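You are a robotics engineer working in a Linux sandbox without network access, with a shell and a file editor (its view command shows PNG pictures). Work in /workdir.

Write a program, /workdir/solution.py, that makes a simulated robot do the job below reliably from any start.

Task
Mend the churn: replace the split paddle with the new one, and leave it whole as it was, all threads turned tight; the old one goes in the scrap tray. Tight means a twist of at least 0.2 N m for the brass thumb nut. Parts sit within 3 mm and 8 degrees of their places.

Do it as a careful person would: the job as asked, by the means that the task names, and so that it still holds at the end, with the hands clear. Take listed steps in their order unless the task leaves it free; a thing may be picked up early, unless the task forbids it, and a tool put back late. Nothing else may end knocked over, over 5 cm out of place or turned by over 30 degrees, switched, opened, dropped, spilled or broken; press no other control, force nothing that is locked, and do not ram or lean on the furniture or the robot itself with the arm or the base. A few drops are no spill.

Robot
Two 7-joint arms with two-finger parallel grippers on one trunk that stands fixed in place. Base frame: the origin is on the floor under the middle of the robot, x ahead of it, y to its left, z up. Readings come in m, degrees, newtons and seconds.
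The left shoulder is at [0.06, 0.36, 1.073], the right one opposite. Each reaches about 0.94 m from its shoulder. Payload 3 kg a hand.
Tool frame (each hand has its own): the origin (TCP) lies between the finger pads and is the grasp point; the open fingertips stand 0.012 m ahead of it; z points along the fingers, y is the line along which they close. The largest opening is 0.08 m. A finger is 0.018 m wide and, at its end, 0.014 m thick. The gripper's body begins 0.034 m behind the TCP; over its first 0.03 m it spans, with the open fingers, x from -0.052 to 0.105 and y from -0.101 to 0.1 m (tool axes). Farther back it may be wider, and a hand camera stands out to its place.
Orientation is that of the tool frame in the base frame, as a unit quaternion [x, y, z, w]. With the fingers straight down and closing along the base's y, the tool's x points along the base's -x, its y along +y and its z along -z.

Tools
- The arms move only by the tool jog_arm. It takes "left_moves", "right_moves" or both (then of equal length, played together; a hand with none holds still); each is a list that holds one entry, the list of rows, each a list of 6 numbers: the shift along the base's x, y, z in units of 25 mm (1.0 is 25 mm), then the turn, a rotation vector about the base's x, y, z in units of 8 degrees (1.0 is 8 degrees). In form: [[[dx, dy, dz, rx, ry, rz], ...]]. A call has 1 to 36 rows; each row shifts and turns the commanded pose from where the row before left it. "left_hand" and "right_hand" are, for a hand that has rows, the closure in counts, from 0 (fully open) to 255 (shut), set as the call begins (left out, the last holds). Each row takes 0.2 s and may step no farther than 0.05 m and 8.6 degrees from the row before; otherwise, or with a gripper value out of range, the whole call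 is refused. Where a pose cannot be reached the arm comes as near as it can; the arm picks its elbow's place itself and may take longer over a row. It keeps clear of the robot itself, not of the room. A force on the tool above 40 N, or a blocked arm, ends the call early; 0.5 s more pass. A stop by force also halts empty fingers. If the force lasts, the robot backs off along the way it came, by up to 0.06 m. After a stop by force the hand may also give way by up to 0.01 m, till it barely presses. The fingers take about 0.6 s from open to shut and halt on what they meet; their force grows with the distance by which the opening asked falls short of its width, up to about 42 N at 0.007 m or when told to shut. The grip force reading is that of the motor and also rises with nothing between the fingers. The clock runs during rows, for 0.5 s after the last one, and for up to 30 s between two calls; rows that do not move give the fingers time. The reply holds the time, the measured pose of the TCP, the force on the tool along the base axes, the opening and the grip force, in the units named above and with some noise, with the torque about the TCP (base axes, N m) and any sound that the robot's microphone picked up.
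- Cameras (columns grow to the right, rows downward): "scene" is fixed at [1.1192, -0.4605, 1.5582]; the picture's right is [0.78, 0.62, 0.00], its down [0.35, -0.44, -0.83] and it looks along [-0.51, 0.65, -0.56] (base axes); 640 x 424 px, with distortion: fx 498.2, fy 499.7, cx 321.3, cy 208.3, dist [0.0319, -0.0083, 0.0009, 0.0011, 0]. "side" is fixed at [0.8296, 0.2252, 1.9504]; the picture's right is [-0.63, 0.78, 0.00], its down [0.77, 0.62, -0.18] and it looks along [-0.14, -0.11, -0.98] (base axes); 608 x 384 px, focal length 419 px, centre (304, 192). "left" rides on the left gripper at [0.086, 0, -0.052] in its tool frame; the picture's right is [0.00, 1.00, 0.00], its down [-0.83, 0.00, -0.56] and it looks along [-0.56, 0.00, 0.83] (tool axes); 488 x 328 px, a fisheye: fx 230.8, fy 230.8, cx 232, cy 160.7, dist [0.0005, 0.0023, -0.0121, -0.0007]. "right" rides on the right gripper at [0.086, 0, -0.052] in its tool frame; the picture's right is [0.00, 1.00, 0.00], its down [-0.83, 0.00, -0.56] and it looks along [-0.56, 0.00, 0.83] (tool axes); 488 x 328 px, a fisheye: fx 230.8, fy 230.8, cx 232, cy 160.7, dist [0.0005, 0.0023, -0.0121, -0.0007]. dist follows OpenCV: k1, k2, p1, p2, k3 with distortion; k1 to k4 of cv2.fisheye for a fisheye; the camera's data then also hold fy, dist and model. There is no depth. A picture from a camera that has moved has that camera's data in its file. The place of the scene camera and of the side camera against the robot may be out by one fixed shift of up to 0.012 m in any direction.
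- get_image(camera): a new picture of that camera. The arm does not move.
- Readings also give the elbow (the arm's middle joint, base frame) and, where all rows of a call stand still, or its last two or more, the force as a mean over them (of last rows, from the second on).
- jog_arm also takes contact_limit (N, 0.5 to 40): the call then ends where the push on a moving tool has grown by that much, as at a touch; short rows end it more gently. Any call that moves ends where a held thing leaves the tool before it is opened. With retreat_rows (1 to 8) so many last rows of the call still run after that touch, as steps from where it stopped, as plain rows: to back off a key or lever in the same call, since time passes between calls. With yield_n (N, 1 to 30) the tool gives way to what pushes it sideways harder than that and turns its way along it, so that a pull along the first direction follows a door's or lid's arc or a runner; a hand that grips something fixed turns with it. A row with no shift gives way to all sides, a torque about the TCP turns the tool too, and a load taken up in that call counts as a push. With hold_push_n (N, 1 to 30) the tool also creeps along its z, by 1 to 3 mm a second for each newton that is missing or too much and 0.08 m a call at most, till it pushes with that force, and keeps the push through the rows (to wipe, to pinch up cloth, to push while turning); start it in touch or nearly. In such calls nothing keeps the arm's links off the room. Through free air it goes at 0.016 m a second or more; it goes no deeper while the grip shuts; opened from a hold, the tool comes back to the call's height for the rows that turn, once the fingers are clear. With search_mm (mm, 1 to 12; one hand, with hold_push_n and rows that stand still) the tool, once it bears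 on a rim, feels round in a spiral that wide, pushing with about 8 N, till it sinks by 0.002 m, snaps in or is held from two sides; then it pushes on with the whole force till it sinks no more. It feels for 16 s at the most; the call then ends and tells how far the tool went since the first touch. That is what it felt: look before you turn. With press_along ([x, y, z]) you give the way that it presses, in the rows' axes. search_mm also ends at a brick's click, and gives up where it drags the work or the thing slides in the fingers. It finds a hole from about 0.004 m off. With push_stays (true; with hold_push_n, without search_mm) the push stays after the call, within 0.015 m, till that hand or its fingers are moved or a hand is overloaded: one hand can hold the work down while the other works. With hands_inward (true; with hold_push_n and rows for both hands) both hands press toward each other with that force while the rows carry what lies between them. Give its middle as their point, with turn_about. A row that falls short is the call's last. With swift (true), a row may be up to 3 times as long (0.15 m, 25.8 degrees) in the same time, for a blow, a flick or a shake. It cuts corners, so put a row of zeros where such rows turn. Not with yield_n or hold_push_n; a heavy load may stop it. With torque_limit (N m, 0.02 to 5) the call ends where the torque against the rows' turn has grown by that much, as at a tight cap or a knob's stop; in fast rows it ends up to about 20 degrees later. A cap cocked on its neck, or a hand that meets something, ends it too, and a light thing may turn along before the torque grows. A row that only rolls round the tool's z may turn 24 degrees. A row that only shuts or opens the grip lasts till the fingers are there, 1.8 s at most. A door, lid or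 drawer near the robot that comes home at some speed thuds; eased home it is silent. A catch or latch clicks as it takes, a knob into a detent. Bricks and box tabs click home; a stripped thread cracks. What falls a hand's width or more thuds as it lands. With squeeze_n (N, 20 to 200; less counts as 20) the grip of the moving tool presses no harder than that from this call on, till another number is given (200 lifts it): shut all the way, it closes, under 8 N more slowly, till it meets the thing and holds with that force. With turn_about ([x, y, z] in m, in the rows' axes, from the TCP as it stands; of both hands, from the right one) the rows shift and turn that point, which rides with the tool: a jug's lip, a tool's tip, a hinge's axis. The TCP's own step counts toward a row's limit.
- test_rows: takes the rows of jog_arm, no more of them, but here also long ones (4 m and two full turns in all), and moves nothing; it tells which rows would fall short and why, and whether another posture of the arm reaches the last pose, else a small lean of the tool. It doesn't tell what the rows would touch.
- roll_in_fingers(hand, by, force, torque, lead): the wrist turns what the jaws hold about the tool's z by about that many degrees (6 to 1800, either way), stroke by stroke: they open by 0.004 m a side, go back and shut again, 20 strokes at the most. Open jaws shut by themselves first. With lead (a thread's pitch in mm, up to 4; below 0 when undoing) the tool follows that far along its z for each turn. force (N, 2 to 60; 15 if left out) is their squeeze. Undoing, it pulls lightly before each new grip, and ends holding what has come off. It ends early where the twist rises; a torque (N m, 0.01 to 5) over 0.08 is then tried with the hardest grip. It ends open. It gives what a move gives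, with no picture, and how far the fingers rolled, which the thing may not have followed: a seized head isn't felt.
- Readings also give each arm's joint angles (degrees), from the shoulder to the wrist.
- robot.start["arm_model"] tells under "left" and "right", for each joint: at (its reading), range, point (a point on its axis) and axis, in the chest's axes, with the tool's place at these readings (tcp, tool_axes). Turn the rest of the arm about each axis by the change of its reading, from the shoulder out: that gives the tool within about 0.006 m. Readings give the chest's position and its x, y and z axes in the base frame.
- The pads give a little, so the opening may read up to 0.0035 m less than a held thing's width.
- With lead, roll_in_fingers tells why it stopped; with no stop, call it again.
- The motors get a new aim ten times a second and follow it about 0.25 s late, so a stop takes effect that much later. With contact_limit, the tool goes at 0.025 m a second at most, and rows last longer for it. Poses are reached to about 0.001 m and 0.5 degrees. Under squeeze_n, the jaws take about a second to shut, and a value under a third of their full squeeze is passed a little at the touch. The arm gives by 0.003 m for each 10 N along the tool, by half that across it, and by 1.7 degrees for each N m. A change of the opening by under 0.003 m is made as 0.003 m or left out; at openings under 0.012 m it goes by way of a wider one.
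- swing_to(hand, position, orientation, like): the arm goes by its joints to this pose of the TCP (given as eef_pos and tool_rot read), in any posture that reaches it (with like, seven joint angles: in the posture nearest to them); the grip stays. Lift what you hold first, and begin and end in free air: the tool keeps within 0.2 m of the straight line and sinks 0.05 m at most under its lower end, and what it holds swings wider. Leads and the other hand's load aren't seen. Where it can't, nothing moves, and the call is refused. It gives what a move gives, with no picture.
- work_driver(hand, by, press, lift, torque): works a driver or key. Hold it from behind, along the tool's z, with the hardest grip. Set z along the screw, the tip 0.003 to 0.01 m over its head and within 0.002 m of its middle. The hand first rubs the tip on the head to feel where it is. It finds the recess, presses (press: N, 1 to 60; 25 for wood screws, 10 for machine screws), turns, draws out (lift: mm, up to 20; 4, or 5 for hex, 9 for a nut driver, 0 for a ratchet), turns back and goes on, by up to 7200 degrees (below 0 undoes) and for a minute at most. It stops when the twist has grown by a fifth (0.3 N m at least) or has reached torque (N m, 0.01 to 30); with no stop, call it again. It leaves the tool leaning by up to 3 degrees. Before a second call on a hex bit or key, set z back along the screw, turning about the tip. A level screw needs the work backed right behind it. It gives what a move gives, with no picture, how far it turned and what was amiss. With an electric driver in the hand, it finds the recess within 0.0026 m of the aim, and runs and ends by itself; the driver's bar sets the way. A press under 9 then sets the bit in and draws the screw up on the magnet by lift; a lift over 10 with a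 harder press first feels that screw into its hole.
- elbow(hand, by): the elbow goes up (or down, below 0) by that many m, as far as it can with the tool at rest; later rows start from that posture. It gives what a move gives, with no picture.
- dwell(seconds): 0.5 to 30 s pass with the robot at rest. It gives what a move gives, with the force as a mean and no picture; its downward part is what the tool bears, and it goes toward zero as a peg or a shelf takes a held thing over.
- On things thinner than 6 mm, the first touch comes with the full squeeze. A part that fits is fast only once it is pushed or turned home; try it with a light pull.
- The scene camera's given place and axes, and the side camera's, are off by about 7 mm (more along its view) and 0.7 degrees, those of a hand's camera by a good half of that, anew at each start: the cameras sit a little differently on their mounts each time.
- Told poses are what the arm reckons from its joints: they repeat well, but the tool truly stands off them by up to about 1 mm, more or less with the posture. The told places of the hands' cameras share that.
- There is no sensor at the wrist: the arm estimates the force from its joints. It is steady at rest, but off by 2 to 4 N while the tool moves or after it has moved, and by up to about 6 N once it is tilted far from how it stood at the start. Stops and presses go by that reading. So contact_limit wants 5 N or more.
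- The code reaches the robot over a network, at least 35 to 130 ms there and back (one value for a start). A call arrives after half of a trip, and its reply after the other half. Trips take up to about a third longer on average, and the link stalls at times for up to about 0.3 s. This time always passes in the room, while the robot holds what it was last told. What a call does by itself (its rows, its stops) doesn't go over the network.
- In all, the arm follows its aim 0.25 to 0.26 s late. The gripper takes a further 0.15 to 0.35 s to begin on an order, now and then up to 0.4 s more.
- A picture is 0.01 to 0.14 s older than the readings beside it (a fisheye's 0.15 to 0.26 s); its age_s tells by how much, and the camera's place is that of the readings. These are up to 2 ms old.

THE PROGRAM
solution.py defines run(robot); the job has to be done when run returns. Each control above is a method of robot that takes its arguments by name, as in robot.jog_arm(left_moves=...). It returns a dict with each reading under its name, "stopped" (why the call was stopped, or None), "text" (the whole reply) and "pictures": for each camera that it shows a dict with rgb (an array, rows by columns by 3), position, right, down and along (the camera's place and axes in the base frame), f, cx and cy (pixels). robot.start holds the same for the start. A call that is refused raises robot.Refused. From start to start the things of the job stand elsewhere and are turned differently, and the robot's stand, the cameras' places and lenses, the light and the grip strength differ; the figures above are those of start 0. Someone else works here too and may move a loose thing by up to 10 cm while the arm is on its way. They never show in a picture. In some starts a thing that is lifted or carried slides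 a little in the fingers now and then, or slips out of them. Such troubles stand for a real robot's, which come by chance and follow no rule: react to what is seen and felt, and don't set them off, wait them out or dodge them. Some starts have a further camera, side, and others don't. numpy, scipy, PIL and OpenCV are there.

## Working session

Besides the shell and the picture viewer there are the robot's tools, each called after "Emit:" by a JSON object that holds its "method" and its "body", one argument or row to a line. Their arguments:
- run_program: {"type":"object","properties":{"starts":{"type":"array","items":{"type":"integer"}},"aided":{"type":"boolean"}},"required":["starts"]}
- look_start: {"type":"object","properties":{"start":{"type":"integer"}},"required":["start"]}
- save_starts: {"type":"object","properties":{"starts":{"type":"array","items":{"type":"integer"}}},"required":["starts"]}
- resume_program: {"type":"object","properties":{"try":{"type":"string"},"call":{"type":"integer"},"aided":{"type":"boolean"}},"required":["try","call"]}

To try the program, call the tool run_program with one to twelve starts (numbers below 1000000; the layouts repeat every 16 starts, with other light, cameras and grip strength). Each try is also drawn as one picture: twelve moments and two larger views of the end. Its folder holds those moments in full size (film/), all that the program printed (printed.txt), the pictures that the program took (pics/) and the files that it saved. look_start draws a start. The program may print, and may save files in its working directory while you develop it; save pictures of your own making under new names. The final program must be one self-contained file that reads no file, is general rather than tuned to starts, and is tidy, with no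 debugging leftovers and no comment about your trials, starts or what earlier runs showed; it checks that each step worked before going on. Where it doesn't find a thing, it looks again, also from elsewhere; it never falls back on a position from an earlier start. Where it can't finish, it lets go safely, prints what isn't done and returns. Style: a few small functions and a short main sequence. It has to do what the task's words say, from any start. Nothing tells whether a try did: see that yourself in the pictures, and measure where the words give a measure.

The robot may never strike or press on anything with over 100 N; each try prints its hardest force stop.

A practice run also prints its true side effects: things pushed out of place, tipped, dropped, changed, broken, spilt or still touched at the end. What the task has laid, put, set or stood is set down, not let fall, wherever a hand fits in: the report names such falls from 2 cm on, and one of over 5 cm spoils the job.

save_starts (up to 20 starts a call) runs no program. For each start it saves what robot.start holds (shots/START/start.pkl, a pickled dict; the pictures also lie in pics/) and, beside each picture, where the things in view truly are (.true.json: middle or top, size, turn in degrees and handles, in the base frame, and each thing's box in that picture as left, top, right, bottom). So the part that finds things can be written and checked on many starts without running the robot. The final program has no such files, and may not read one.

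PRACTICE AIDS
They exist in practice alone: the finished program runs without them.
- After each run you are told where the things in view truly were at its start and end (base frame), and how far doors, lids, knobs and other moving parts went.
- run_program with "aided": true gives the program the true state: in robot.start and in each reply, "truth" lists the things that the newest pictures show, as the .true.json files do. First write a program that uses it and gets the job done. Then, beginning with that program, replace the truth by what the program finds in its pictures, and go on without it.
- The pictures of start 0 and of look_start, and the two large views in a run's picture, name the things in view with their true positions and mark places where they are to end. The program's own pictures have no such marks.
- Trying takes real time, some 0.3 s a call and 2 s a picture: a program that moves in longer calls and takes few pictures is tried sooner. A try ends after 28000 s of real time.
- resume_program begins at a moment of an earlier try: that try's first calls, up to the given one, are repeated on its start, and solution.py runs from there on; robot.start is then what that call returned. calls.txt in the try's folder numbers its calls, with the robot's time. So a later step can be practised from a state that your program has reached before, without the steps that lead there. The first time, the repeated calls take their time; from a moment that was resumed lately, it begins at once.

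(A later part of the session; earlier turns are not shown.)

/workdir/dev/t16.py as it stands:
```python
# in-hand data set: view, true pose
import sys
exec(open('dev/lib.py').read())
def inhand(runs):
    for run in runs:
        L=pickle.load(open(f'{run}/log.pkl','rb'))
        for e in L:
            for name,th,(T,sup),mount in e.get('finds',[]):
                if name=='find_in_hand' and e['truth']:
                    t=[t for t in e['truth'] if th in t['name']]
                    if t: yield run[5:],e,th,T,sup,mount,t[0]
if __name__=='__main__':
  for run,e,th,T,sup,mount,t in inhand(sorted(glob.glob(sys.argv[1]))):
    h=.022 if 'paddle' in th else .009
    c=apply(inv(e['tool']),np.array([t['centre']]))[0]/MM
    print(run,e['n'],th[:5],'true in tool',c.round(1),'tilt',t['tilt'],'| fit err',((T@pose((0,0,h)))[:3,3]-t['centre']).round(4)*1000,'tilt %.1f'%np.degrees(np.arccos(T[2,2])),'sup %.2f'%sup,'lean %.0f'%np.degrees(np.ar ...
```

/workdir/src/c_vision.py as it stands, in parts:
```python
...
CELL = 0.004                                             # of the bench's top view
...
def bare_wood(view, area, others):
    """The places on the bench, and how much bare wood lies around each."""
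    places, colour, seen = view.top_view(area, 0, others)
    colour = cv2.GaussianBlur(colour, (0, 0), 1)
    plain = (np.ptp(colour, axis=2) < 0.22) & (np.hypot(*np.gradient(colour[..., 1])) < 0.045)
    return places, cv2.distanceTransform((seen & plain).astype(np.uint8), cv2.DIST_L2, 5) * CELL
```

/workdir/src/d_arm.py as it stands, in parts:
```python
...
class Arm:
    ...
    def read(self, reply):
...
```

Emit:
{"method": "run_program", "body": {
  "starts": [0,3,4,6,7,8,10,11,12,13,14,15],
  "aided": true
}}

```text
start 0: the program ran to its end; ended at 314 s after 176 calls; force stops 0; side effects: none; picture: runs/015_start0/film.png
truly, at the start (base frame, m): new paddle middle [0.77, -0.102, 0.882], turned -137.0 degrees; brass thumb nut middle [0.73, 0.05, 1.017], turned -90.0 degrees; split paddle middle [0.73, 0.05, 0.986], turned -90.0 degrees; scrap tray top [0.826, 0.339, 0.864], turned -118.0 degrees
truly, at the end (base frame, m): new paddle middle [0.73, 0.05, 0.986], turned 180.0 degrees; brass thumb nut middle [0.73, 0.05, 1.017], turned 19.0 degrees; split paddle middle [0.829, 0.339, 0.886], turned -88.0 degrees; scrap tray top [0.826, 0.339, 0.864], turned -118.0 degrees
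truly, parts that move: keeper tray slides from 0 (shut) to 270 (open) mm: 0.1 at the start, 0.1 to 0.1 on the way, 0.1 at the end; ripening tomato tray slides from 0 (shut) to 270 (open) mm: 0 at the start, 0 to 0 on the way, 0 at the end; pippin tray slides from 0 (shut) to 270 (open) mm: 0 at the start, 0 to 0 on the way, 0 at the end; pearmain tray slides from 0 (shut) to 270 (open) mm: 0 at the start, 0 to 0 on the way, 0 at the end; winter lemon tray slides from 0 (shut) to 270 (open) mm: 0 at the start, 0 to 0 on the way, 0 at the end; early quince tray slides from 0 (shut) to 270 (open) mm: 0 at the start, 0 to 0 on the way, 0 at the end
#173 The thumb nut is home and stands a twist of 0.41 N m.
#173 The churn is mended.
robot time 313.6

start 3: the program ran to its end; ended at 290 s after 172 calls; force stops 0; side effects: none; picture: runs/015_start3/film.png
truly, at the start (base frame, m): new paddle middle [0.813, 0.051, 0.882], turned 109.0 degrees; brass thumb nut middle [0.68, 0.15, 1.017], turned -90.0 degrees; split paddle middle [0.68, 0.15, 0.986], turned -90.0 degrees; scrap tray top [0.761, 0.354, 0.864], turned -58.0 degrees
truly, at the end (base frame, m): new paddle middle [0.68, 0.15, 0.986], turned 180.0 degrees; brass thumb nut middle [0.68, 0.15, 1.017], turned 2.0 degrees; split paddle middle [0.761, 0.355, 0.886], turned -88.0 degrees; scrap tray top [0.761, 0.354, 0.864], turned -58.0 degrees
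truly, parts that move: ripening tomato tray slides from 0 (shut) to 270 (open) mm: 0 at the start, 0 to 0 on the way, 0 at the end; keeper tray slides from 0 (shut) to 270 (open) mm: 0.1 at the start, 0.1 to 0.1 on the way, 0.1 at the end; pippin tray slides from 0 (shut) to 270 (open) mm: 0 at the start, 0 to 0 on the way, 0 at the end; pearmain tray slides from 0 (shut) to 270 (open) mm: 0 at the start, 0 to 0 on the way, 0 at the end; winter lemon tray slides from 0 (shut) to 270 (open) mm: 0 at the start, 0 to 0 on the way, 0 at the end; produce scale pan slides from -1 (shut) to 14 (open) mm: 0 at the start, 0 to 0 on the way, 0 at the end; early quince tray slides from 0 (shut) to 270 (open) mm: 0 at the start, 0 to 0 on the way, 0 at the end
#169 The thumb nut is home and stands a twist of 0.39 N m.
#169 The churn is mended.
robot time 289.8

start 4: the program ran to its end; ended at 148 s after 80 calls; force stops 0; side effects: dasher nut on the floor; picture: runs/015_start4/film.png
truly, at the start (base frame, m): new paddle middle [0.802, -0.18, 0.882], turned 114.0 degrees; brass thumb nut middle [0.68, 0.05, 1.017], turned -90.0 degrees; split paddle middle [0.68, 0.05, 0.986], turned -90.0 degrees; scrap tray top [0.697, 0.249, 0.864], turned -93.0 degrees
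truly, at the end (base frame, m): new paddle middle [0.802, -0.18, 0.882], turned 114.0 degrees; brass thumb nut middle [0.855, 1.555, 0.014], turned -105.0 degrees; split paddle middle [0.68, 0.05, 0.986], turned -90.0 degrees; scrap tray top [0.697, 0.249, 0.864], turned -93.0 degrees
truly, parts that move: ripening tomato tray slides from 0 (shut) to 270 (open) mm: 0 at the start, 0 to 0 on the way, 0 at the end; keeper tray slides from 0 (shut) to 270 (open) mm: 0.1 at the start, 0.1 to 0.1 on the way, 0.1 at the end; winter lemon tray slides from 0 (shut) to 270 (open) mm: 0 at the start, 0 to 0 on the way, 0 at the end; early quince tray slides from 0 (shut) to 270 (open) mm: 0 at the start, 0 to 0 on the way, 0 at the end
#77 Stopped: the thumb nut is nowhere to be seen. Not done: park nut, scrap old paddle, fit new paddle, seat nut, tighten nut
robot time 147.5

start 6: the program ran to its end; ended at 160 s after 83 calls; force stops 0; side effects: dasher nut on the floor; picture: runs/015_start6/film.png
truly, at the start (base frame, m): new paddle middle [0.747, -0.127, 0.882], turned -144.0 degrees; brass thumb nut middle [0.68, 0.15, 1.017], turned -90.0 degrees; split paddle middle [0.68, 0.15, 0.986], turned -90.0 degrees; scrap tray top [0.753, 0.389, 0.864], turned -99.0 degrees
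truly, at the end (base frame, m): new paddle middle [0.747, -0.127, 0.882], turned -144.0 degrees; brass thumb nut middle [-0.963, 0.452, 0.009], turned 70.0 degrees; split paddle middle [0.68, 0.15, 0.986], turned -90.0 degrees; scrap tray top [0.753, 0.389, 0.864], turned -99.0 degrees
truly, parts that move: ripening tomato tray slides from 0 (shut) to 270 (open) mm: 0 at the start, 0 to 0 on the way, 0 at the end; keeper tray slides from 0 (shut) to 270 (open) mm: 0.1 at the start, 0.1 to 0.1 on the way, 0.1 at the end; pippin tray slides from 0 (shut) to 270 (open) mm: 0 at the start, 0 to 0 on the way, 0 at the end; pearmain tray slides from 0 (shut) to 270 (open) mm: 0 at the start, 0 to 0 on the way, 0 at the end; produce scale pan slides from -1 (shut) to 14 (open) mm: 0 at the start, 0 to 0 on the way, 0 at the end
#80 Stopped: neither hand gets at the thumb nut. Not done: park nut, scrap old paddle, fit new paddle, seat nut, tighten nut
robot time 160.2

start 7: the program ran to its end; ended at 309 s after 188 calls; force stops 0; side effects: none; picture: runs/015_start7/film.png
truly, at the start (base frame, m): new paddle middle [0.762, -0.095, 0.882], turned 129.0 degrees; brass thumb nut middle [0.68, 0.1, 1.017], turned -90.0 degrees; split paddle middle [0.68, 0.1, 0.986], turned -90.0 degrees; scrap tray top [0.788, 0.341, 0.864], turned -51.0 degrees
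truly, at the end (base frame, m): new paddle middle [0.68, 0.1, 0.986], turned 89.0 degrees; brass thumb nut middle [0.68, 0.1, 1.017], turned 76.0 degrees; split paddle middle [0.79, 0.341, 0.886], turned -83.0 degrees; scrap tray top [0.788, 0.341, 0.864], turned -51.0 degrees
truly, parts that move: keeper tray slides from 0 (shut) to 270 (open) mm: 0.1 at the start, 0.1 to 0.1 on the way, 0.1 at the end; ripening tomato tray slides from 0 (shut) to 270 (open) mm: 0 at the start, 0 to 0 on the way, 0 at the end; pippin tray slides from 0 (shut) to 270 (open) mm: 0 at the start, 0 to 0 on the way, 0 at the end; pearmain tray slides from 0 (shut) to 270 (open) mm: 0 at the start, 0 to 0 on the way, 0 at the end; winter lemon tray slides from 0 (shut) to 270 (open) mm: 0 at the start, 0 to 0 on the way, 0 at the end; early quince tray slides from 0 (shut) to 270 (open) mm: 0 at the start, 0 to 0 on the way, 0 at the end
#185 The thumb nut is home and stands a twist of 0.46 N m.
#185 The churn is mended.
robot time 309.3

start 8: the program ran to its end; ended at 197 s after 97 calls; force stops 0; side effects: none; picture: runs/015_start8/film.png
truly, at the start (base frame, m): new paddle middle [0.775, 0.135, 0.882], turned -154.0 degrees; brass thumb nut middle [0.63, 0.2, 1.017], turned -90.0 degrees; split paddle middle [0.63, 0.2, 0.986], turned -90.0 degrees; scrap tray top [0.65, 0.384, 0.864], turned -80.0 degrees; scrap tray middle [0.65, 0.384, 0.871], turned -80.0 degrees
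truly, at the end (base frame, m): new paddle middle [0.775, 0.135, 0.882], turned -154.0 degrees; brass thumb nut middle [-0.021, 0.171, 0.059], turned -136.0 degrees; split paddle middle [0.63, 0.2, 0.986], turned -90.0 degrees; scrap tray top [0.65, 0.384, 0.864], turned -80.0 degrees
truly, parts that move: ripening tomato tray slides from 0 (shut) to 270 (open) mm: 0 at the start, 0 to 0 on the way, 0 at the end; keeper tray slides from 0 (shut) to 270 (open) mm: 0.1 at the start, 0.1 to 0.1 on the way, 0.1 at the end; winter lemon tray slides from 0 (shut) to 270 (open) mm: 0 at the start, 0 to 0 on the way, 0 at the end; early quince tray slides from 0 (shut) to 270 (open) mm: 0 at the start, 0 to 0 on the way, 0 at the end; pippin tray slides from 0 (shut) to 270 (open) mm: 0 at the start, 0 to 0 on the way, 0 at the end; produce scale pan slides from -1 (shut) to 14 (open) mm: 0 at the start, 0 to 0 on the way, 0 at the end; pearmain tray slides from 0 (shut) to 270 (open) mm: 0 at the start, 0 to 0 on the way, 0 at the end
#94 Stopped: neither hand gets at the thumb nut. Not done: park nut, scrap old paddle, fit new paddle, seat nut, tighten nut
robot time 197.4

start 10: the program ran to its end; ended at 295 s after 177 calls; force stops 0; side effects: none; picture: runs/015_start10/film.png
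truly, at the start (base frame, m): new paddle middle [0.711, -0.148, 0.882], turned -116.0 degrees; brass thumb nut middle [0.68, 0.1, 1.017], turned -90.0 degrees; split paddle middle [0.68, 0.1, 0.986], turned -90.0 degrees; scrap tray top [0.822, 0.3, 0.864], turned -72.0 degrees
truly, at the end (base frame, m): new paddle middle [0.68, 0.1, 0.986], turned -90.0 degrees; brass thumb nut middle [0.68, 0.1, 1.017], turned 21.0 degrees; split paddle middle [0.825, 0.299, 0.886], turned -102.0 degrees; scrap tray top [0.822, 0.3, 0.864], turned -72.0 degrees
truly, parts that move: ripening tomato tray slides from 0 (shut) to 270 (open) mm: 0 at the start, 0 to 0 on the way, 0 at the end; keeper tray slides from 0 (shut) to 270 (open) mm: 0.1 at the start, 0.1 to 0.1 on the way, 0.1 at the end; pippin tray slides from 0 (shut) to 270 (open) mm: 0 at the start, 0 to 0 on the way, 0 at the end; pearmain tray slides from 0 (shut) to 270 (open) mm: 0 at the start, 0 to 0 on the way, 0 at the end; produce scale pan slides from -1 (shut) to 14 (open) mm: 0 at the start, 0 to 0 on the way, 0 at the end; winter lemon tray slides from 0 (shut) to 270 (open) mm: 0 at the start, 0 to 0 on the way, 0 at the end; early quince tray slides from 0 (shut) to 270 (open) mm: 0 at the start, 0 to 0 on the way, 0 at the end
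#174 The thumb nut is home and stands a twist of 0.64 N m.
#174 The churn is mended.
robot time 295.1

start 11: the program ran to its end; ended at 308 s after 180 calls; force stops 0; side effects: none; picture: runs/015_start11/film.png
truly, at the start (base frame, m): new paddle middle [0.821, -0.094, 0.882], turned 18.0 degrees; brass thumb nut middle [0.68, 0.1, 1.017], turned -90.0 degrees; split paddle middle [0.68, 0.1, 0.986], turned -90.0 degrees; scrap tray top [0.726, 0.371, 0.864], turned -96.0 degrees
truly, at the end (base frame, m): new paddle middle [0.68, 0.1, 0.986], turned -1.0 degrees; brass thumb nut middle [0.68, 0.1, 1.017], turned 15.0 degrees; split paddle middle [0.727, 0.371, 0.886], turned -96.0 degrees; scrap tray top [0.726, 0.371, 0.864], turned -96.0 degrees
truly, parts that move: keeper tray slides from 0 (shut) to 270 (open) mm: 0.1 at the start, 0.1 to 0.1 on the way, 0.1 at the end; ripening tomato tray slides from 0 (shut) to 270 (open) mm: 0 at the start, 0 to 0 on the way, 0 at the end; pippin tray slides from 0 (shut) to 270 (open) mm: 0 at the start, 0 to 0 on the way, 0 at the end; pearmain tray slides from 0 (shut) to 270 (open) mm: 0 at the start, 0 to 0 on the way, 0 at the end; winter lemon tray slides from 0 (shut) to 270 (open) mm: 0 at the start, 0 to 0 on the way, 0 at the end; produce scale pan slides from -1 (shut) to 14 (open) mm: 0 at the start, 0 to 0 on the way, 0 at the end; early quince tray slides from 0 (shut) to 270 (open) mm: 0 at the start, 0 to 0 on the way, 0 at the end
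#177 The thumb nut is home and stands a twist of 0.30 N m.
#177 The churn is mended.
robot time 307.5

start 12: the program ran to its end; ended at 289 s after 171 calls; force stops 0; side effects: none; picture: runs/015_start12/film.png
truly, at the start (base frame, m): new paddle middle [0.65, 0.087, 0.882], turned 140.0 degrees; brass thumb nut middle [0.63, 0.2, 1.017], turned -90.0 degrees; split paddle middle [0.63, 0.2, 0.986], turned -90.0 degrees; scrap tray top [0.743, 0.461, 0.864], turned -67.0 degrees; scrap tray middle [0.743, 0.461, 0.871], turned -67.0 degrees
truly, at the end (base frame, m): new paddle middle [0.63, 0.2, 0.986], turned 89.0 degrees; brass thumb nut middle [0.63, 0.2, 1.017], turned 2.0 degrees; split paddle middle [0.747, 0.46, 0.886], turned -97.0 degrees; scrap tray top [0.743, 0.461, 0.864], turned -67.0 degrees
truly, parts that move: ripening tomato tray slides from 0 (shut) to 270 (open) mm: 0 at the start, 0 to 0 on the way, 0 at the end; keeper tray slides from 0 (shut) to 270 (open) mm: 0.1 at the start, 0.1 to 0.1 on the way, 0.1 at the end; pippin tray slides from 0 (shut) to 270 (open) mm: 0 at the start, 0 to 0 on the way, 0 at the end; pearmain tray slides from 0 (shut) to 270 (open) mm: 0 at the start, 0 to 0 on the way, 0 at the end; winter lemon tray slides from 0 (shut) to 270 (open) mm: 0 at the start, 0 to 0 on the way, 0 at the end; early quince tray slides from 0 (shut) to 270 (open) mm: 0 at the start, 0 to 0 on the way, 0 at the end
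#168 The thumb nut is home and stands a twist of 0.30 N m.
#168 The churn is mended.
robot time 288.9

start 13: the program ran to its end; ended at 310 s after 186 calls; force stops 0; side effects: none; picture: runs/015_start13/film.png
truly, at the start (base frame, m): new paddle middle [0.755, -0.086, 0.882], turned 110.0 degrees; brass thumb nut middle [0.68, 0.05, 1.017], turned -90.0 degrees; split paddle middle [0.68, 0.05, 0.986], turned -90.0 degrees; scrap tray top [0.7, 0.244, 0.864], turned -74.0 degrees
truly, at the end (base frame, m): new paddle middle [0.68, 0.05, 0.986], turned 0.0 degrees; brass thumb nut middle [0.68, 0.05, 1.017], turned 17.0 degrees; split paddle middle [0.702, 0.243, 0.886], turned -104.0 degrees; scrap tray top [0.7, 0.244, 0.864], turned -74.0 degrees
truly, parts that move: ripening tomato tray slides from 0 (shut) to 270 (open) mm: 0 at the start, 0 to 0 on the way, 0 at the end; keeper tray slides from 0 (shut) to 270 (open) mm: 0.1 at the start, 0.1 to 0.1 on the way, 0.1 at the end; winter lemon tray slides from 0 (shut) to 270 (open) mm: 0 at the start, 0 to 0 on the way, 0 at the end; early quince tray slides from 0 (shut) to 270 (open) mm: 0 at the start, 0 to 0 on the way, 0 at the end; pippin tray slides from 0 (shut) to 270 (open) mm: 0 at the start, 0 to 0 on the way, 0 at the end; pearmain tray slides from 0 (shut) to 270 (open) mm: 0 at the start, 0 to 0 on the way, 0 at the end; produce scale pan slides from -1 (shut) to 14 (open) mm: 0 at the start, 0 to 0 on the way, 0 at the end
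#183 The thumb nut is home and stands a twist of 0.38 N m.
#183 The churn is mended.
robot time 309.5

start 14: the program ran to its end; ended at 335 s after 184 calls; force stops 0; side effects: none; picture: runs/015_start14/film.png
truly, at the start (base frame, m): new paddle middle [0.657, -0.218, 0.882], turned -62.0 degrees; brass thumb nut middle [0.68, 0.05, 1.017], turned -90.0 degrees; split paddle middle [0.68, 0.05, 0.986], turned -90.0 degrees; scrap tray top [0.794, 0.23, 0.864], turned -85.0 degrees
truly, at the end (base frame, m): new paddle middle [0.68, 0.05, 0.986], turned -90.0 degrees; brass thumb nut middle [0.68, 0.05, 1.017], turned 18.0 degrees; split paddle middle [0.794, 0.231, 0.886], turned -85.0 degrees; scrap tray top [0.794, 0.23, 0.864], turned -85.0 degrees
truly, parts that move: ripening tomato tray slides from 0 (shut) to 270 (open) mm: 0 at the start, 0 to 0 on the way, 0 at the end; keeper tray slides from 0 (shut) to 270 (open) mm: 0.1 at the start, 0.1 to 0.1 on the way, 0.1 at the end; pippin tray slides from 0 (shut) to 270 (open) mm: 0 at the start, 0 to 0 on the way, 0 at the end; pearmain tray slides from 0 (shut) to 270 (open) mm: 0 at the start, 0 to 0 on the way, 0 at the end; winter lemon tray slides from 0 (shut) to 270 (open) mm: 0 at the start, 0 to 0 on the way, 0 at the end; early quince tray slides from 0 (shut) to 270 (open) mm: 0 at the start, 0 to 0 on the way, 0 at the end
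#85 the new paddle slipped out of the fingers; looking for it
#181 The thumb nut is home and stands a twist of 0.41 N m.
#181 The churn is mended.
robot time 334.9

start 15: the program ran to its end; ended at 160 s after 87 calls; force stops 0; side effects: dasher nut on the floor; picture: runs/015_start15/film.png
truly, at the start (base frame, m): new paddle middle [0.735, -0.247, 0.882], turned -126.0 degrees; brass thumb nut middle [0.68, 0.05, 1.017], turned -90.0 degrees; split paddle middle [0.68, 0.05, 0.986], turned -90.0 degrees; scrap tray top [0.689, 0.312, 0.864], turned -91.0 degrees; scrap tray middle [0.689, 0.312, 0.871], turned -91.0 degrees
truly, at the end (base frame, m): new paddle middle [0.735, -0.247, 0.882], turned -126.0 degrees; brass thumb nut middle [-0.901, -2.123, 0.014], turned 68.0 degrees; split paddle middle [0.68, 0.05, 0.986], turned -90.0 degrees; scrap tray top [0.689, 0.312, 0.864], turned -91.0 degrees
truly, parts that move: keeper tray slides from 0 (shut) to 270 (open) mm: 0.1 at the start, 0.1 to 0.1 on the way, 0.1 at the end; ripening tomato tray slides from 0 (shut) to 270 (open) mm: 0 at the start, 0 to 0 on the way, 0 at the end; winter lemon tray slides from 0 (shut) to 270 (open) mm: 0 at the start, 0 to 0 on the way, 0 at the end; early quince tray slides from 0 (shut) to 270 (open) mm: 0 at the start, 0 to 0 on the way, 0 at the end; produce scale pan slides from -1 (shut) to 14 (open) mm: 0 at the start, 0 to 0 on the way, 0 at the end
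#84 Stopped: neither hand gets at the thumb nut. Not done: park nut, scrap old paddle, fit new paddle, seat nut, tighten nut
robot time 159.5
```

```bash
cd /workdir; for s in 4 6 8 15; do echo == $s; grep -v '^      | *$' runs/015_start$s/log.txt | grep -B6 -A6 '=== park' | grep -v places | cut -c1-330 | sed 's/left_hand/h/'; done; echo == 14;  grep -v '^      | *$' runs/015_start14/log.txt | grep -B6 -A5 'slipped' | cut -c1-330
```

```text
== 4
#52 t94.6 L jog_ n13 d[0.0,0.0,0.0,-0.0,0.0,-294.1] {} -> [678.8,48.3,1031.9,140.6,0.3,-0.2] F[-1.1,0.1,1.7] T[-0.12,-0.26,-0.07] w0.0381 g0.0 q7 -180.6 
#53 t95.4 L jog_ n1 d[-0.4,-0.8,-0.0,0.1,0.2,-0.0] {} -> [678.5,48.3,1031.8,141.1,0.3,-0.2] F[-0.8,0.8,1.6] T[-0.18,-0.26,-0.17] w0.0381 g0.0 q7 -180.2 
#54 t96.6 L jog_ n1 d[0.0,0.0,0.0,0.0,0.0,0.0] {'h': 255} -> [679.3,49.3,1031.8,141.1,-0.1,-0.1] F[0.5,2.2,0.8] T[-0.08,-0.22,-0.2] w0.0273 g42.2 q7 -180.3 
#55 t99.8 L jog_ n13 d[0.0,0.0,1.0,0.0,-0.0,294.0] {} -> [679.2,49.1,1032.5,75.2,0.1,-0.2] F[2.5,3.1,-0.1] T[0.05,-0.04,0.01] w0.0273 g41.5 q7 100.3 
#56 t101.4 L jog_ n5 d[0.0,0.0,20.0,0.0,0.0,0.0] {'contact_limit': 8} -> [678.6,48.5,1053.0,74.8,0.2,-0.1] F[-0.4,0.7,-0.6] T[-0.05,-0.12,-0.07] w0.0273 g41.7 q7 100.0 
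===== park_nut
#57 t105.9 L jog_ n19 d[-102.1,-184.4,-126.3,-0.0,-0.0,-75.3] {} -> [575.9,-137.2,926.3,-0.1,0.1,-0.3] F[-0.6,0.3,-2.0] T[0.03,-0.08,-0.01] w0.0273 g41.8 q7 47.1 
#58 t105.9 L get_ n0 d[0.0,0.0,0.0,0.0,0.0,0.0] {'camera': 'left'} -> [575.9,-137.2,926.3,-0.1,0.1,-0.3] F[-0.6,0.3,-2.0] T[0.03,-0.08,-0.01] w0.0273 g41.8 q7 47.1 
      truth {'new paddle': ([0.802, -0.18, 0.882], 114.0, 0), 'thumb nut': ([0.577, -0.137, 0.918], 29.0, 0), 'split paddle': ([0.68, 0.05, 0.986], -90.0, 0), 'scrap tray': ([0.697, 0.249, 0.871], -93.0, 0)}
      find_in_hand thumb nut: [575.4, -137.2, 910.4, -0.1, -0.8, -0.3] support 0.89 cpu 0.0
#59 t107.0 L jog_ n1 d[0.7,-0.1,-0.2,-0.0,0.9,-0.0] {} -> [576.5,-137.0,926.0,-0.6,1.0,-0.1] F[-0.8,0.2,-2.1] T[-0.04,-0.1,-0.07] w0.0273 g42.5 q7 46.3 
#60 t107.8 L jog_ n1 d[0.9,1.1,-0.1,0.1,-0.1,0.4] {} -> [577.6,-135.8,926.0,-0.1,0.9,-0.1] F[-0.6,-0.1,-1.6] T[-0.03,0.01,-0.07] w0.0273 g42.0 q7 46.7 
== 6
#51 t93.0 L jog_ n13 d[0.0,-0.0,0.0,-0.0,0.0,-294.0] {} -> [680.0,150.1,1032.6,148.8,0.0,-0.4] F[1.3,-1.0,-0.2] T[0.13,0.03,0.02] w0.0382 g0.0 q7 -183.5 
#52 t93.8 L jog_ n1 d[-0.1,-0.0,-0.8,-0.1,0.1,0.0] {} -> [680.0,150.7,1031.6,149.1,0.1,0.2] F[0.5,-1.5,0.6] T[0.12,-0.17,0.04] w0.0382 g0.0 q7 -183.5 
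#53 t94.9 L jog_ n1 d[0.0,0.0,0.0,0.0,0.0,0.0] {'h': 255} -> [679.8,150.4,1031.6,149.1,0.1,0.2] F[-0.7,-2.6,0.7] T[0.2,-0.2,0.05] w0.0274 g34.0 q7 -183.5 
#54 t98.1 L jog_ n13 d[0.0,-0.0,1.0,0.0,0.0,294.0] {} -> [680.4,150.6,1033.1,83.4,-0.2,0.1] F[-0.2,-1.8,0.5] T[0.13,-0.01,-0.02] w0.0274 g33.1 q7 101.0 
#55 t99.7 L jog_ n5 d[0.0,0.0,20.0,-0.0,-0.0,0.0] {'contact_limit': 8} -> [680.3,150.4,1053.0,83.4,-0.2,0.1] F[-0.2,-1.9,-0.5] T[0.16,-0.19,-0.16] w0.0274 g33.7 q7 101.1 
===== park_nut
#56 t104.5 L jog_ n20 d[-101.9,137.4,-126.8,-0.0,-0.0,-83.3] {} -> [578.0,288.6,926.0,-0.0,-0.1,0.1] F[-0.3,-2.3,0.0] T[0.37,-0.25,0.05] w0.0274 g34.2 q7 7.3 
#57 t104.5 L get_ n0 d[0.0,0.0,0.0,0.0,0.0,0.0] {'camera': 'left'} -> [578.0,288.6,926.0,-0.0,-0.1,0.1] F[-0.3,-2.3,0.0] T[0.37,-0.25,0.05] w0.0274 g34.2 q7 7.3 
      truth {'new paddle': ([0.747, -0.127, 0.882], -144.0, 0), 'thumb nut': ([0.578, 0.288, 0.918], 4.0, 0), 'split paddle': ([0.68, 0.15, 0.986], -90.0, 0), 'scrap tray': ([0.753, 0.389, 0.871], -99.0, 0)}
      find_in_hand thumb nut: [577.2, 288.6, 910.5, -0.0, -0.6, 0.1] support 0.92 cpu 0.0
#58 t105.3 L jog_ n1 d[0.9,-0.0,-0.5,0.0,0.5,0.0] {} -> [578.9,288.4,925.9,0.1,0.3,0.3] F[-1.2,-1.5,1.0] T[0.13,-0.15,-0.03] w0.0274 g34.4 q7 7.5 
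#59 t108.4 L jog_ n11 d[0.0,0.0,-53.4,-0.0,0.0,0.0] {'contact_limit': 8} -> [578.9,288.7,876.9,0.1,0.3,0.3] F[0.4,-1.3,1.0] T[0.21,-0.02,0.29] w0.0274 g33.6 q7 6.8 STOP stopped in row 11 (left hand): the force on the tool changed by as much as was asked; the commanded pose now l
== 8
#53 t92.9 L jog_ n1 d[0.2,0.6,-0.7,0.3,-0.0,0.0] {} -> [630.8,201.4,1032.1,152.0,0.1,-0.3] F[0.2,-0.6,0.8] T[-0.07,-0.08,0.03] w0.0378 g0.1 q7 -189.3 
#54 t93.6 L jog_ n1 d[-0.4,-0.9,0.1,-0.1,0.1,0.2] {} -> [630.4,200.5,1031.7,152.0,0.1,-0.3] F[0.2,-1.0,0.3] T[0.02,-0.1,0.04] w0.0378 g0.0 q7 -189.1 
#55 t94.8 L jog_ n1 d[0.0,0.0,0.0,0.0,0.0,0.0] {'h': 255} -> [630.2,200.1,1031.8,152.0,0.1,-0.3] F[-0.8,-2.6,0.5] T[0.02,-0.09,0.05] w0.0273 g34.2 q7 -189.1 
#56 t97.9 L jog_ n13 d[0.0,-0.0,1.0,0.0,0.0,294.0] {} -> [630.0,200.1,1032.9,86.5,-0.1,-0.2] F[-0.7,-0.7,-0.9] T[0.09,-0.18,0.1] w0.0273 g33.7 q7 102.3 
#57 t99.5 L jog_ n5 d[0.0,0.0,20.0,0.0,-0.0,0.0] {'contact_limit': 8} -> [630.1,200.4,1053.6,86.4,-0.0,-0.3] F[0.0,-0.1,-1.1] T[0.01,-0.15,-0.05] w0.0273 g34.1 q7 102.1 
===== park_nut
#58 t104.3 L jog_ n20 d[-101.8,-141.6,-127.3,-0.1,-0.1,-86.6] {} -> [527.6,58.7,925.4,-0.5,0.1,-0.3] F[-1.1,-0.6,-0.1] T[-0.03,-0.12,0.09] w0.0273 g34.1 q7 34.6 
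#59 t104.3 L get_ n0 d[0.0,0.0,0.0,0.0,0.0,0.0] {'camera': 'left'} -> [527.6,58.7,925.4,-0.5,0.1,-0.3] F[-1.1,-0.6,-0.1] T[-0.03,-0.12,0.09] w0.0273 g34.1 q7 34.6 
      truth {'new paddle': ([0.775, 0.135, 0.882], -154.0, 0), 'thumb nut': ([0.527, 0.059, 0.917], 5.0, 0), 'split paddle': ([0.63, 0.2, 0.986], -90.0, 0), 'scrap tray': ([0.65, 0.384, 0.871], -80.0, 0)}
      find_in_hand thumb nut: [527.5, 58.5, 910.0, -0.5, -0.6, -0.3] support 0.87 cpu 0.0
#60 t105.1 L jog_ n1 d[0.3,0.1,-0.6,-0.0,0.7,-0.0] {} -> [528.5,58.6,925.8,-0.5,0.5,-0.1] F[-1.9,0.2,0.7] T[-0.11,-0.24,0.02] w0.0273 g34.0 q7 34.5 
#61 t108.0 L jog_ n11 d[0.0,0.0,-53.4,0.0,0.0,-0.0] {'contact_limit': 8} -> [528.6,59.3,876.6,-0.5,0.5,-0.1] F[-1.3,0.8,1.1] T[-0.21,-0.21,0.05] w0.0273 g33.7 q7 35.6 STOP stopped in row 11 (left hand): the force on the tool changed by as much as was asked; the commanded pose now l
== 15
#54 t92.1 L jog_ n1 d[-0.7,-0.5,0.3,-0.3,-0.1,0.1] {} -> [681.4,50.4,1031.7,141.4,0.1,0.1] F[0.1,-0.3,-0.8] T[0.05,0.09,0.02] w0.0382 g0.1 q7 -180.3 
#55 t92.9 L jog_ n1 d[-0.9,-0.6,0.0,0.1,0.0,0.0] {} -> [680.3,50.2,1031.7,141.4,0.1,0.1] F[-0.3,0.2,-0.4] T[-0.01,0.0,-0.08] w0.0382 g0.1 q7 -180.2 
#56 t93.8 L jog_ n1 d[0.0,0.0,0.0,0.0,0.0,0.0] {'h': 255} -> [679.4,50.3,1031.7,141.4,0.1,0.1] F[0.4,0.4,-1.2] T[-0.01,0.07,-0.15] w0.0272 g44.4 q7 -180.2 
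#57 t97.0 L jog_ n13 d[0.0,-0.0,1.0,0.0,0.0,294.0] {} -> [680.1,50.0,1033.6,75.5,0.0,0.0] F[0.7,0.5,-1.0] T[-0.1,0.01,0.02] w0.0272 g45.2 q7 100.5 
#58 t98.5 L jog_ n5 d[0.0,0.0,20.0,-0.0,0.0,0.0] {'contact_limit': 8} -> [679.7,49.8,1053.5,75.2,0.0,0.0] F[-0.1,0.6,-1.8] T[0.0,-0.08,-0.21] w0.0272 g44.7 q7 100.4 
===== park_nut
#59 t102.9 L jog_ n19 d[-100.9,-137.9,-127.1,-0.0,-0.2,-75.5] {} -> [578.8,-87.8,926.0,-0.1,-0.2,0.0] F[0.2,0.8,-1.9] T[-0.04,0.05,-0.06] w0.0272 g45.2 q7 44.0 
#60 t102.9 L get_ n0 d[0.0,0.0,0.0,0.0,0.0,0.0] {'camera': 'left'} -> [578.8,-87.8,926.0,-0.1,-0.2,0.0] F[0.2,0.8,-1.9] T[-0.04,0.05,-0.06] w0.0272 g45.2 q7 44.0 
      truth {'new paddle': ([0.735, -0.247, 0.882], -126.0, 0), 'thumb nut': ([0.578, -0.088, 0.918], 23.0, 0), 'split paddle': ([0.68, 0.05, 0.986], -90.0, 0), 'scrap tray': ([0.689, 0.312, 0.871], -91.0, 0)}
      find_in_hand thumb nut: [577.7, -87.7, 910.6, -0.1, -0.7, 0.0] support 0.93 cpu 0.0
#61 t103.7 L jog_ n1 d[1.3,-0.1,-0.6,-0.0,0.5,-0.0] {} -> [579.7,-87.6,925.5,-0.1,0.3,-0.1] F[0.5,0.8,-1.0] T[-0.11,0.05,-0.09] w0.0272 g44.9 q7 43.6 
#62 t104.5 L jog_ n1 d[-0.6,-1.4,-0.1,0.1,0.1,0.1] {} -> [579.0,-89.3,925.2,-0.1,0.3,-0.1] F[0.9,0.6,-1.6] T[-0.05,0.08,-0.13] w0.0272 g45.5 q7 43.8 
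== 14
      truth {'new paddle': ([0.742, -0.201, 0.882], -62.0, 0), 'thumb nut': ([0.618, 0.206, 0.869], -6.0, 0), 'split paddle': ([0.794, 0.231, 0.886], -85.0, 0), 'scrap tray': ([0.794, 0.23, 0.864], -85.0, None)}
      find_near new paddle: [742.8, -200.9, 859.8, 28.2, 0.0, 0.0] support 0.83 cpu 0.1
#82 t162.2 R jog_ n1 d[-0.5,-0.3,-0.4,0.0,0.0,0.2] {} -> [715.8,-214.9,941.5,28.2,-0.1,0.2] F[0.2,-1.2,-0.7] T[-0.08,0.11,0.02] w0.0461 g0.1 q7 -16.4 
#83 t164.9 R jog_ n10 d[0.0,0.0,-49.7,0.0,0.0,0.0] {'contact_limit': 8} -> [715.2,-214.8,891.4,28.2,-0.1,0.2] F[0.4,-1.2,-1.7] T[0.16,-0.02,0.04] w0.0461 g0.0 q7 -17.2 
#84 t166.3 R jog_ n1 d[0.0,0.0,0.0,0.0,0.0,0.0] {'right_hand': 255} -> [715.5,-214.9,891.3,28.2,-0.1,0.2] F[0.6,-1.4,-0.9] T[0.1,0.09,0.12] w0.0061 g38.9 q7 -17.2 
#85 t168.7 R jog_ n11 d[0.0,0.0,50.0,0.0,0.0,0.0] {'contact_limit': 15} -> [715.7,-215.0,934.4,28.2,-0.1,0.2] F[0.4,-1.6,-3.0] T[0.08,-0.02,-0.16] w0.0 g27.7 q7 -17.0 STOP stopped in row 10 (right hand): the held thing left the tool; the commanded pose is now the measured one
>>> the new paddle slipped out of the fingers; looking for it
#86 t170.4 R jog_ n1 d[0.0,0.0,0.0,0.0,0.0,0.0] {'right_hand': 0} -> [715.7,-215.0,934.1,28.2,-0.1,0.2] F[-0.2,-0.5,-2.3] T[0.03,-0.15,-0.08] w0.0795 g0.0 q7 -17.0 
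#87 t170.4 R get_ n0 d[0.0,0.0,0.0,0.0,0.0,0.0] {'camera': 'right'} -> [715.7,-215.0,934.1,28.2,-0.1,0.2] F[-0.2,-0.5,-2.3] T[0.03,-0.15,-0.08] w0.0795 g0.0 q7 -17.0 
      truth {'new paddle': ([0.738, -0.199, 0.882], -50.0, 0), 'thumb nut': ([0.618, 0.206, 0.869], -6.0, 0), 'split paddle': ([0.794, 0.231, 0.886], -85.0, 0), 'scrap tray': ([0.794, 0.23, 0.864], -85.0, None)}
      find new paddle: [738.6, -198.0, 860.2, 39.9, 0.0, 0.0] support 0.74 cpu 0.5
#88 t172.3 R jog_ n3 d[-0.9,-2.9,7.8,-0.2,-0.1,11.6] {'right_hand': 108} -> [715.0,-218.1,942.3,40.0,0.2,0.2] F[-0.4,-2.1,-0.9] T[0.06,-0.08,-0.1] w0.0456 g0.1 q7 -28.2 
```

```bash
cd /workdir; python3 - <<'E'
p='src/c_vision.py'; s=open(p).read()
s=s.replace('''    return places, cv2.distanceTransform((seen & plain).astype(np.uint8), cv2.DIST_L2, 5) * CELL
''','''    bare = cv2.distanceTransform(np.pad(seen & plain, 1).astype(np.uint8), cv2.DIST_L2, 5)
    return places, bare[1:-1, 1:-1] * CELL
''')
open(p,'w').write(s)
E
for s in 4 6 8 15; do grep -E "find.* thumb" runs/015_start$s/log.txt | cut -c1-110|tail -n +2; echo; done; for s in 0 3 7 10 11 12 13 14; do grep -A1 -E "=== park" runs/015_start$s/log.txt | tail -1 | cut -c1-110; done; python3 dev/t16.py 'runs/015*' 2>/dev/null | awk '{print}' | cut -c1-130 | grep -v "tilt 0 |" 
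```

```text
      find_near thumb nut: [568.4, -131.6, 859.2, 0.0, 0.0, 0.0] support 0.15 cpu 0.1
      find thumb nut: [821.9, 139.0, 860.2, 0.0, 0.0, 0.0] support 0.41 cpu 0.9
      find_near thumb nut: [558.8, -118.6, 859.2, 0.0, 0.0, 0.0] support 0.44 cpu 0.1
      find thumb nut: [986.2, -420.7, 860.2, 0.0, 0.0, 0.0] support 0.49 cpu 0.9
      find_near thumb nut: [562.4, -128.2, 860.5, 0.0, 0.0, 0.0] support 0.50 cpu 0.1
      find thumb nut: [834.0, -176.0, 858.9, 0.0, 0.0, 0.0] support 0.54 cpu 0.7
      find_near thumb nut: [566.5, -121.4, 861.0, 0.0, 0.0, 0.0] support 0.31 cpu 0.1
      find thumb nut: [762.6, -179.3, 860.3, 0.0, 0.0, 0.0] support 0.49 cpu 0.8
      find_near thumb nut: [566.4, -118.3, 859.1, 0.0, 0.0, 0.0] support 0.14 cpu 0.1
      find thumb nut: [974.5, -387.9, 859.1, 0.0, 0.0, 0.0] support 0.48 cpu 0.8
      find_near thumb nut: [560.5, -126.7, 860.4, 0.0, 0.0, 0.0] support 0.43 cpu 0.1
      find thumb nut: None support 0.00 cpu 0.4
      find_near thumb nut: [567.2, -122.7, 860.5, 0.0, 0.0, 0.0] support 0.15 cpu 0.1
      find thumb nut: None support 0.00 cpu 0.4

      find_near thumb nut: [566.5, 280.3, 860.2, 0.0, 0.0, 0.0] support 0.14 cpu 0.2
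      find thumb nut: [786.7, -18.2, 859.2, 0.0, 0.0, 0.0] support 0.35 cpu 1.0
      find_near thumb nut: [570.1, 290.9, 860.0, 0.0, 0.0, 0.0] support 0.31 cpu 0.1
      find thumb nut: None support 0.00 cpu 0.5
      find_near thumb nut: [563.8, 294.1, 860.3, 0.0, 0.0, 0.0] support 0.51 cpu 0.1
      find thumb nut: [803.8, 231.3, 859.9, 0.0, 0.0, 0.0] support 0.41 cpu 0.7
      find_near thumb nut: [563.4, 299.7, 860.4, 0.0, 0.0, 0.0] support 0.23 cpu 0.1
      find thumb nut: [731.8, -92.3, 860.9, 0.0, 0.0, 0.0] support 0.48 cpu 0.9
      find_near thumb nut: [569.0, 292.8, 859.6, 0.0, 0.0, 0.0] support 0.13 cpu 0.1
      find thumb nut: [835.1, -325.5, 860.7, 0.0, 0.0, 0.0] support 0.45 cpu 0.6
      find_near thumb nut: [563.3, 287.5, 859.1, 0.0, 0.0, 0.0] support 0.47 cpu 0.1
      find thumb nut: None support 0.00 cpu 0.5
      find_near thumb nut: [570.7, 278.5, 859.6, 0.0, 0.0, 0.0] support 0.16 cpu 0.2
      find thumb nut: [788.9, 228.6, 860.0, 0.0, 0.0, 0.0] support 0.55 cpu 1.0
      find_near thumb nut: [788.1, 226.7, 860.1, 0.0, 0.0, 0.0] support 0.19 cpu 0.1
      find thumb nut: None support 0.00 cpu 0.5
      find_near thumb nut: [777.0, 221.9, 859.1, 0.0, 0.0, 0.0] support 0.55 cpu 0.1
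      find thumb nut: [761.2, -107.6, 859.4, 0.0, 0.0, 0.0] support 0.46 cpu 1.0

      find_near thumb nut: [517.0, 64.5, 861.1, 0.0, 0.0, 0.0] support 0.14 cpu 0.2
      find thumb nut: [752.1, 106.4, 859.5, 0.0, 0.0, 0.0] support 0.50 cpu 0.7
      find_near thumb nut: [513.8, 70.8, 858.9, 0.0, 0.0, 0.0] support 0.47 cpu 0.1
      find thumb nut: None support 0.00 cpu 0.3
      find_near thumb nut: [518.0, 44.1, 859.7, 0.0, 0.0, 0.0] support 0.48 cpu 0.2
      find thumb nut: [744.8, 278.0, 861.0, 0.0, 0.0, 0.0] support 0.55 cpu 0.8
      find_near thumb nut: [742.6, 274.7, 861.2, 0.0, 0.0, 0.0] support 0.13 cpu 0.2
      find thumb nut: [800.5, -10.3, 859.3, 0.0, 0.0, 0.0] support 0.37 cpu 0.8
      find_near thumb nut: [748.0, 261.5, 861.4, 0.0, 0.0, 0.0] support 0.46 cpu 0.1
      find thumb nut: None support 0.00 cpu 0.4
      find_near thumb nut: [744.6, 278.4, 860.1, 0.0, 0.0, 0.0] support 0.55 cpu 0.1
      find thumb nut: [744.7, 278.5, 860.1, 0.0, 0.0, 0.0] support 0.55 cpu 0.7
      find_near thumb nut: [740.1, 274.5, 861.2, 0.0, 0.0, 0.0] support 0.18 cpu 0.2
      find thumb nut: [801.2, -9.6, 859.7, 0.0, 0.0, 0.0] support 0.38 cpu 0.7
      find_near thumb nut: [747.6, 262.3, 861.0, 0.0, 0.0, 0.0] support 0.50 cpu 0.1
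      find thumb nut: None support 0.00 cpu 0.4
      find_near thumb nut: [746.0, 279.6, 859.0, 0.0, 0.0, 0.0] support 0.60 cpu 0.1
      find thumb nut: [745.2, 278.6, 860.2, 0.0, 0.0, 0.0] support 0.58 cpu 0.7
      find_near thumb nut: [741.8, 273.8, 858.9, 0.0, 0.0, 0.0] support 0.17 cpu 0.1
      find thumb nut: [801.5, -8.2, 859.9, 0.0, 0.0, 0.0] support 0.39 cpu 0.6
      find_near thumb nut: [750.1, 261.7, 859.5, 0.0, 0.0, 0.0] support 0.40 cpu 0.1
      find thumb nut: None support 0.00 cpu 0.4
      find_near thumb nut: [746.5, 278.1, 859.3, 0.0, 0.0, 0.0] support 0.52 cpu 0.1
      find thumb nut: [745.9, 277.3, 860.1, 0.0, 0.0, 0.0] support 0.54 cpu 0.6
      find_near thumb nut: [743.2, 274.5, 860.6, 0.0, 0.0, 0.0] support 0.16 cpu 0.2
      find thumb nut: [800.1, -7.7, 859.2, 0.0, 0.0, 0.0] support 0.38 cpu 0.8
      find_near thumb nut: [748.3, 261.8, 860.5, 0.0, 0.0, 0.0] support 0.48 cpu 0.1
      find thumb nut: [689.3, -257.2, 859.3, 0.0, 0.0, 0.0] support 0.14 cpu 0.7
      find_near thumb nut: [746.4, 279.4, 859.1, 0.0, 0.0, 0.0] support 0.53 cpu 0.2
      find thumb nut: [745.9, 278.8, 859.7, 0.0, 0.0, 0.0] support 0.52 cpu 1.0
      find_near thumb nut: [741.6, 264.9, 859.5, 0.0, 0.0, 0.0] support 0.24 cpu 0.1
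      find thumb nut: [701.7, 220.8, 859.3, 0.0, 0.0, 0.0] support 0.67 cpu 0.5

      find_near thumb nut: [569.4, -84.0, 858.9, 0.0, 0.0, 0.0] support 0.18 cpu 0.2
      find thumb nut: [777.1, 211.3, 858.9, 0.0, 0.0, 0.0] support 0.31 cpu 0.7
      find_near thumb nut: [560.9, -70.3, 858.9, 0.0, 0.0, 0.0] support 0.44 cpu 0.1
      find thumb nut: [639.8, -418.2, 859.2, 0.0, 0.0, 0.0] support 0.49 cpu 0.7
      find_near thumb nut: [561.8, -84.8, 860.5, 0.0, 0.0, 0.0] support 0.53 cpu 0.1
      find thumb nut: None support 0.00 cpu 0.4
      find_near thumb nut: [569.6, -79.1, 860.3, 0.0, 0.0, 0.0] support 0.36 cpu 0.1
      find thumb nut: [707.3, -201.2, 859.2, 0.0, 0.0, 0.0] support 0.44 cpu 0.8
      find_near thumb nut: [568.5, -81.3, 860.0, 0.0, 0.0, 0.0] support 0.18 cpu 0.1
      find thumb nut: [981.5, -388.4, 859.9, 0.0, 0.0, 0.0] support 0.47 cpu 1.0
      find_near thumb nut: [557.9, -95.1, 859.7, 0.0, 0.0, 0.0] support 0.40 cpu 0.2
      find thumb nut: None support 0.00 cpu 0.5
      find_near thumb nut: [564.6, -87.0, 860.4, 0.0, 0.0, 0.0] support 0.14 cpu 0.1
      find thumb nut: [785.0, 122.9, 859.9, 0.0, 0.0, 0.0] support 0.56 cpu 1.0
      find_near thumb nut: [778.8, 113.2, 860.5, 0.0, 0.0, 0.0] support 0.13 cpu 0.2
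      find thumb nut: [586.5, 196.0, 859.6, 0.0, 0.0, 0.0] support 0.21 cpu 0.9
      find_near thumb nut: [771.3, 123.3, 859.1, 0.0, 0.0, 0.0] support 0.55 cpu 0.1
      find thumb nut: [663.3, -416.3, 859.1, 0.0, 0.0, 0.0] support 0.46 cpu 0.9

#57 t108.6 L jog_ n23 d[-19.8,160.7,-127.3,-0.0,-0.0,-107.2] {} -> [711.2,210.2,925.4,-29.5,-0.1,-0.1] F[-0.7,
#59 t104.3 L jog_ n20 d[-19.7,337.1,-126.5,0.0,-0.0,-83.3] {} -> [659.7,486.5,925.7,0.1,0.1,-0.2] F[-0.8,-0.5,
#60 t107.0 L jog_ n23 d[-42.8,160.0,-127.4,-0.1,0.0,-109.2] {} -> [636.2,260.7,925.0,-29.7,0.1,0.2] F[-1.1,-1.
#60 t109.2 L jog_ n23 d[-17.0,159.7,-127.1,-0.1,-0.1,-109.4] {} -> [662.5,258.3,925.6,-30.0,0.2,-0.3] F[-2.2,1
#57 t105.1 L jog_ n19 d[-99.3,141.1,-128.0,-0.1,0.1,-79.1] {} -> [580.7,240.5,925.4,0.5,0.0,0.0] F[0.2,-0.1,0.
#59 t107.6 L jog_ n24 d[-61.0,159.3,-127.3,0.0,0.0,-116.4] {} -> [569.7,361.4,926.0,-29.5,0.2,-0.4] F[-0.7,2.0
#56 t102.6 L jog_ n19 d[-99.1,-162.0,-127.1,-0.0,-0.0,-75.5] {} -> [582.0,-110.3,926.1,-0.3,0.3,-0.0] F[1.1,2.
#54 t110.1 L jog_ n23 d[-62.4,156.4,-126.7,-0.1,0.0,-105.4] {} -> [617.1,206.2,924.7,-29.7,0.3,-0.3] F[0.6,-0.
015_start14 111 thumb true in tool [-0.2  0.2  6.8] tilt 1 | fit err [-0.1 -0.   0.6] tilt 0.3 sup 0.90 lean 0
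```

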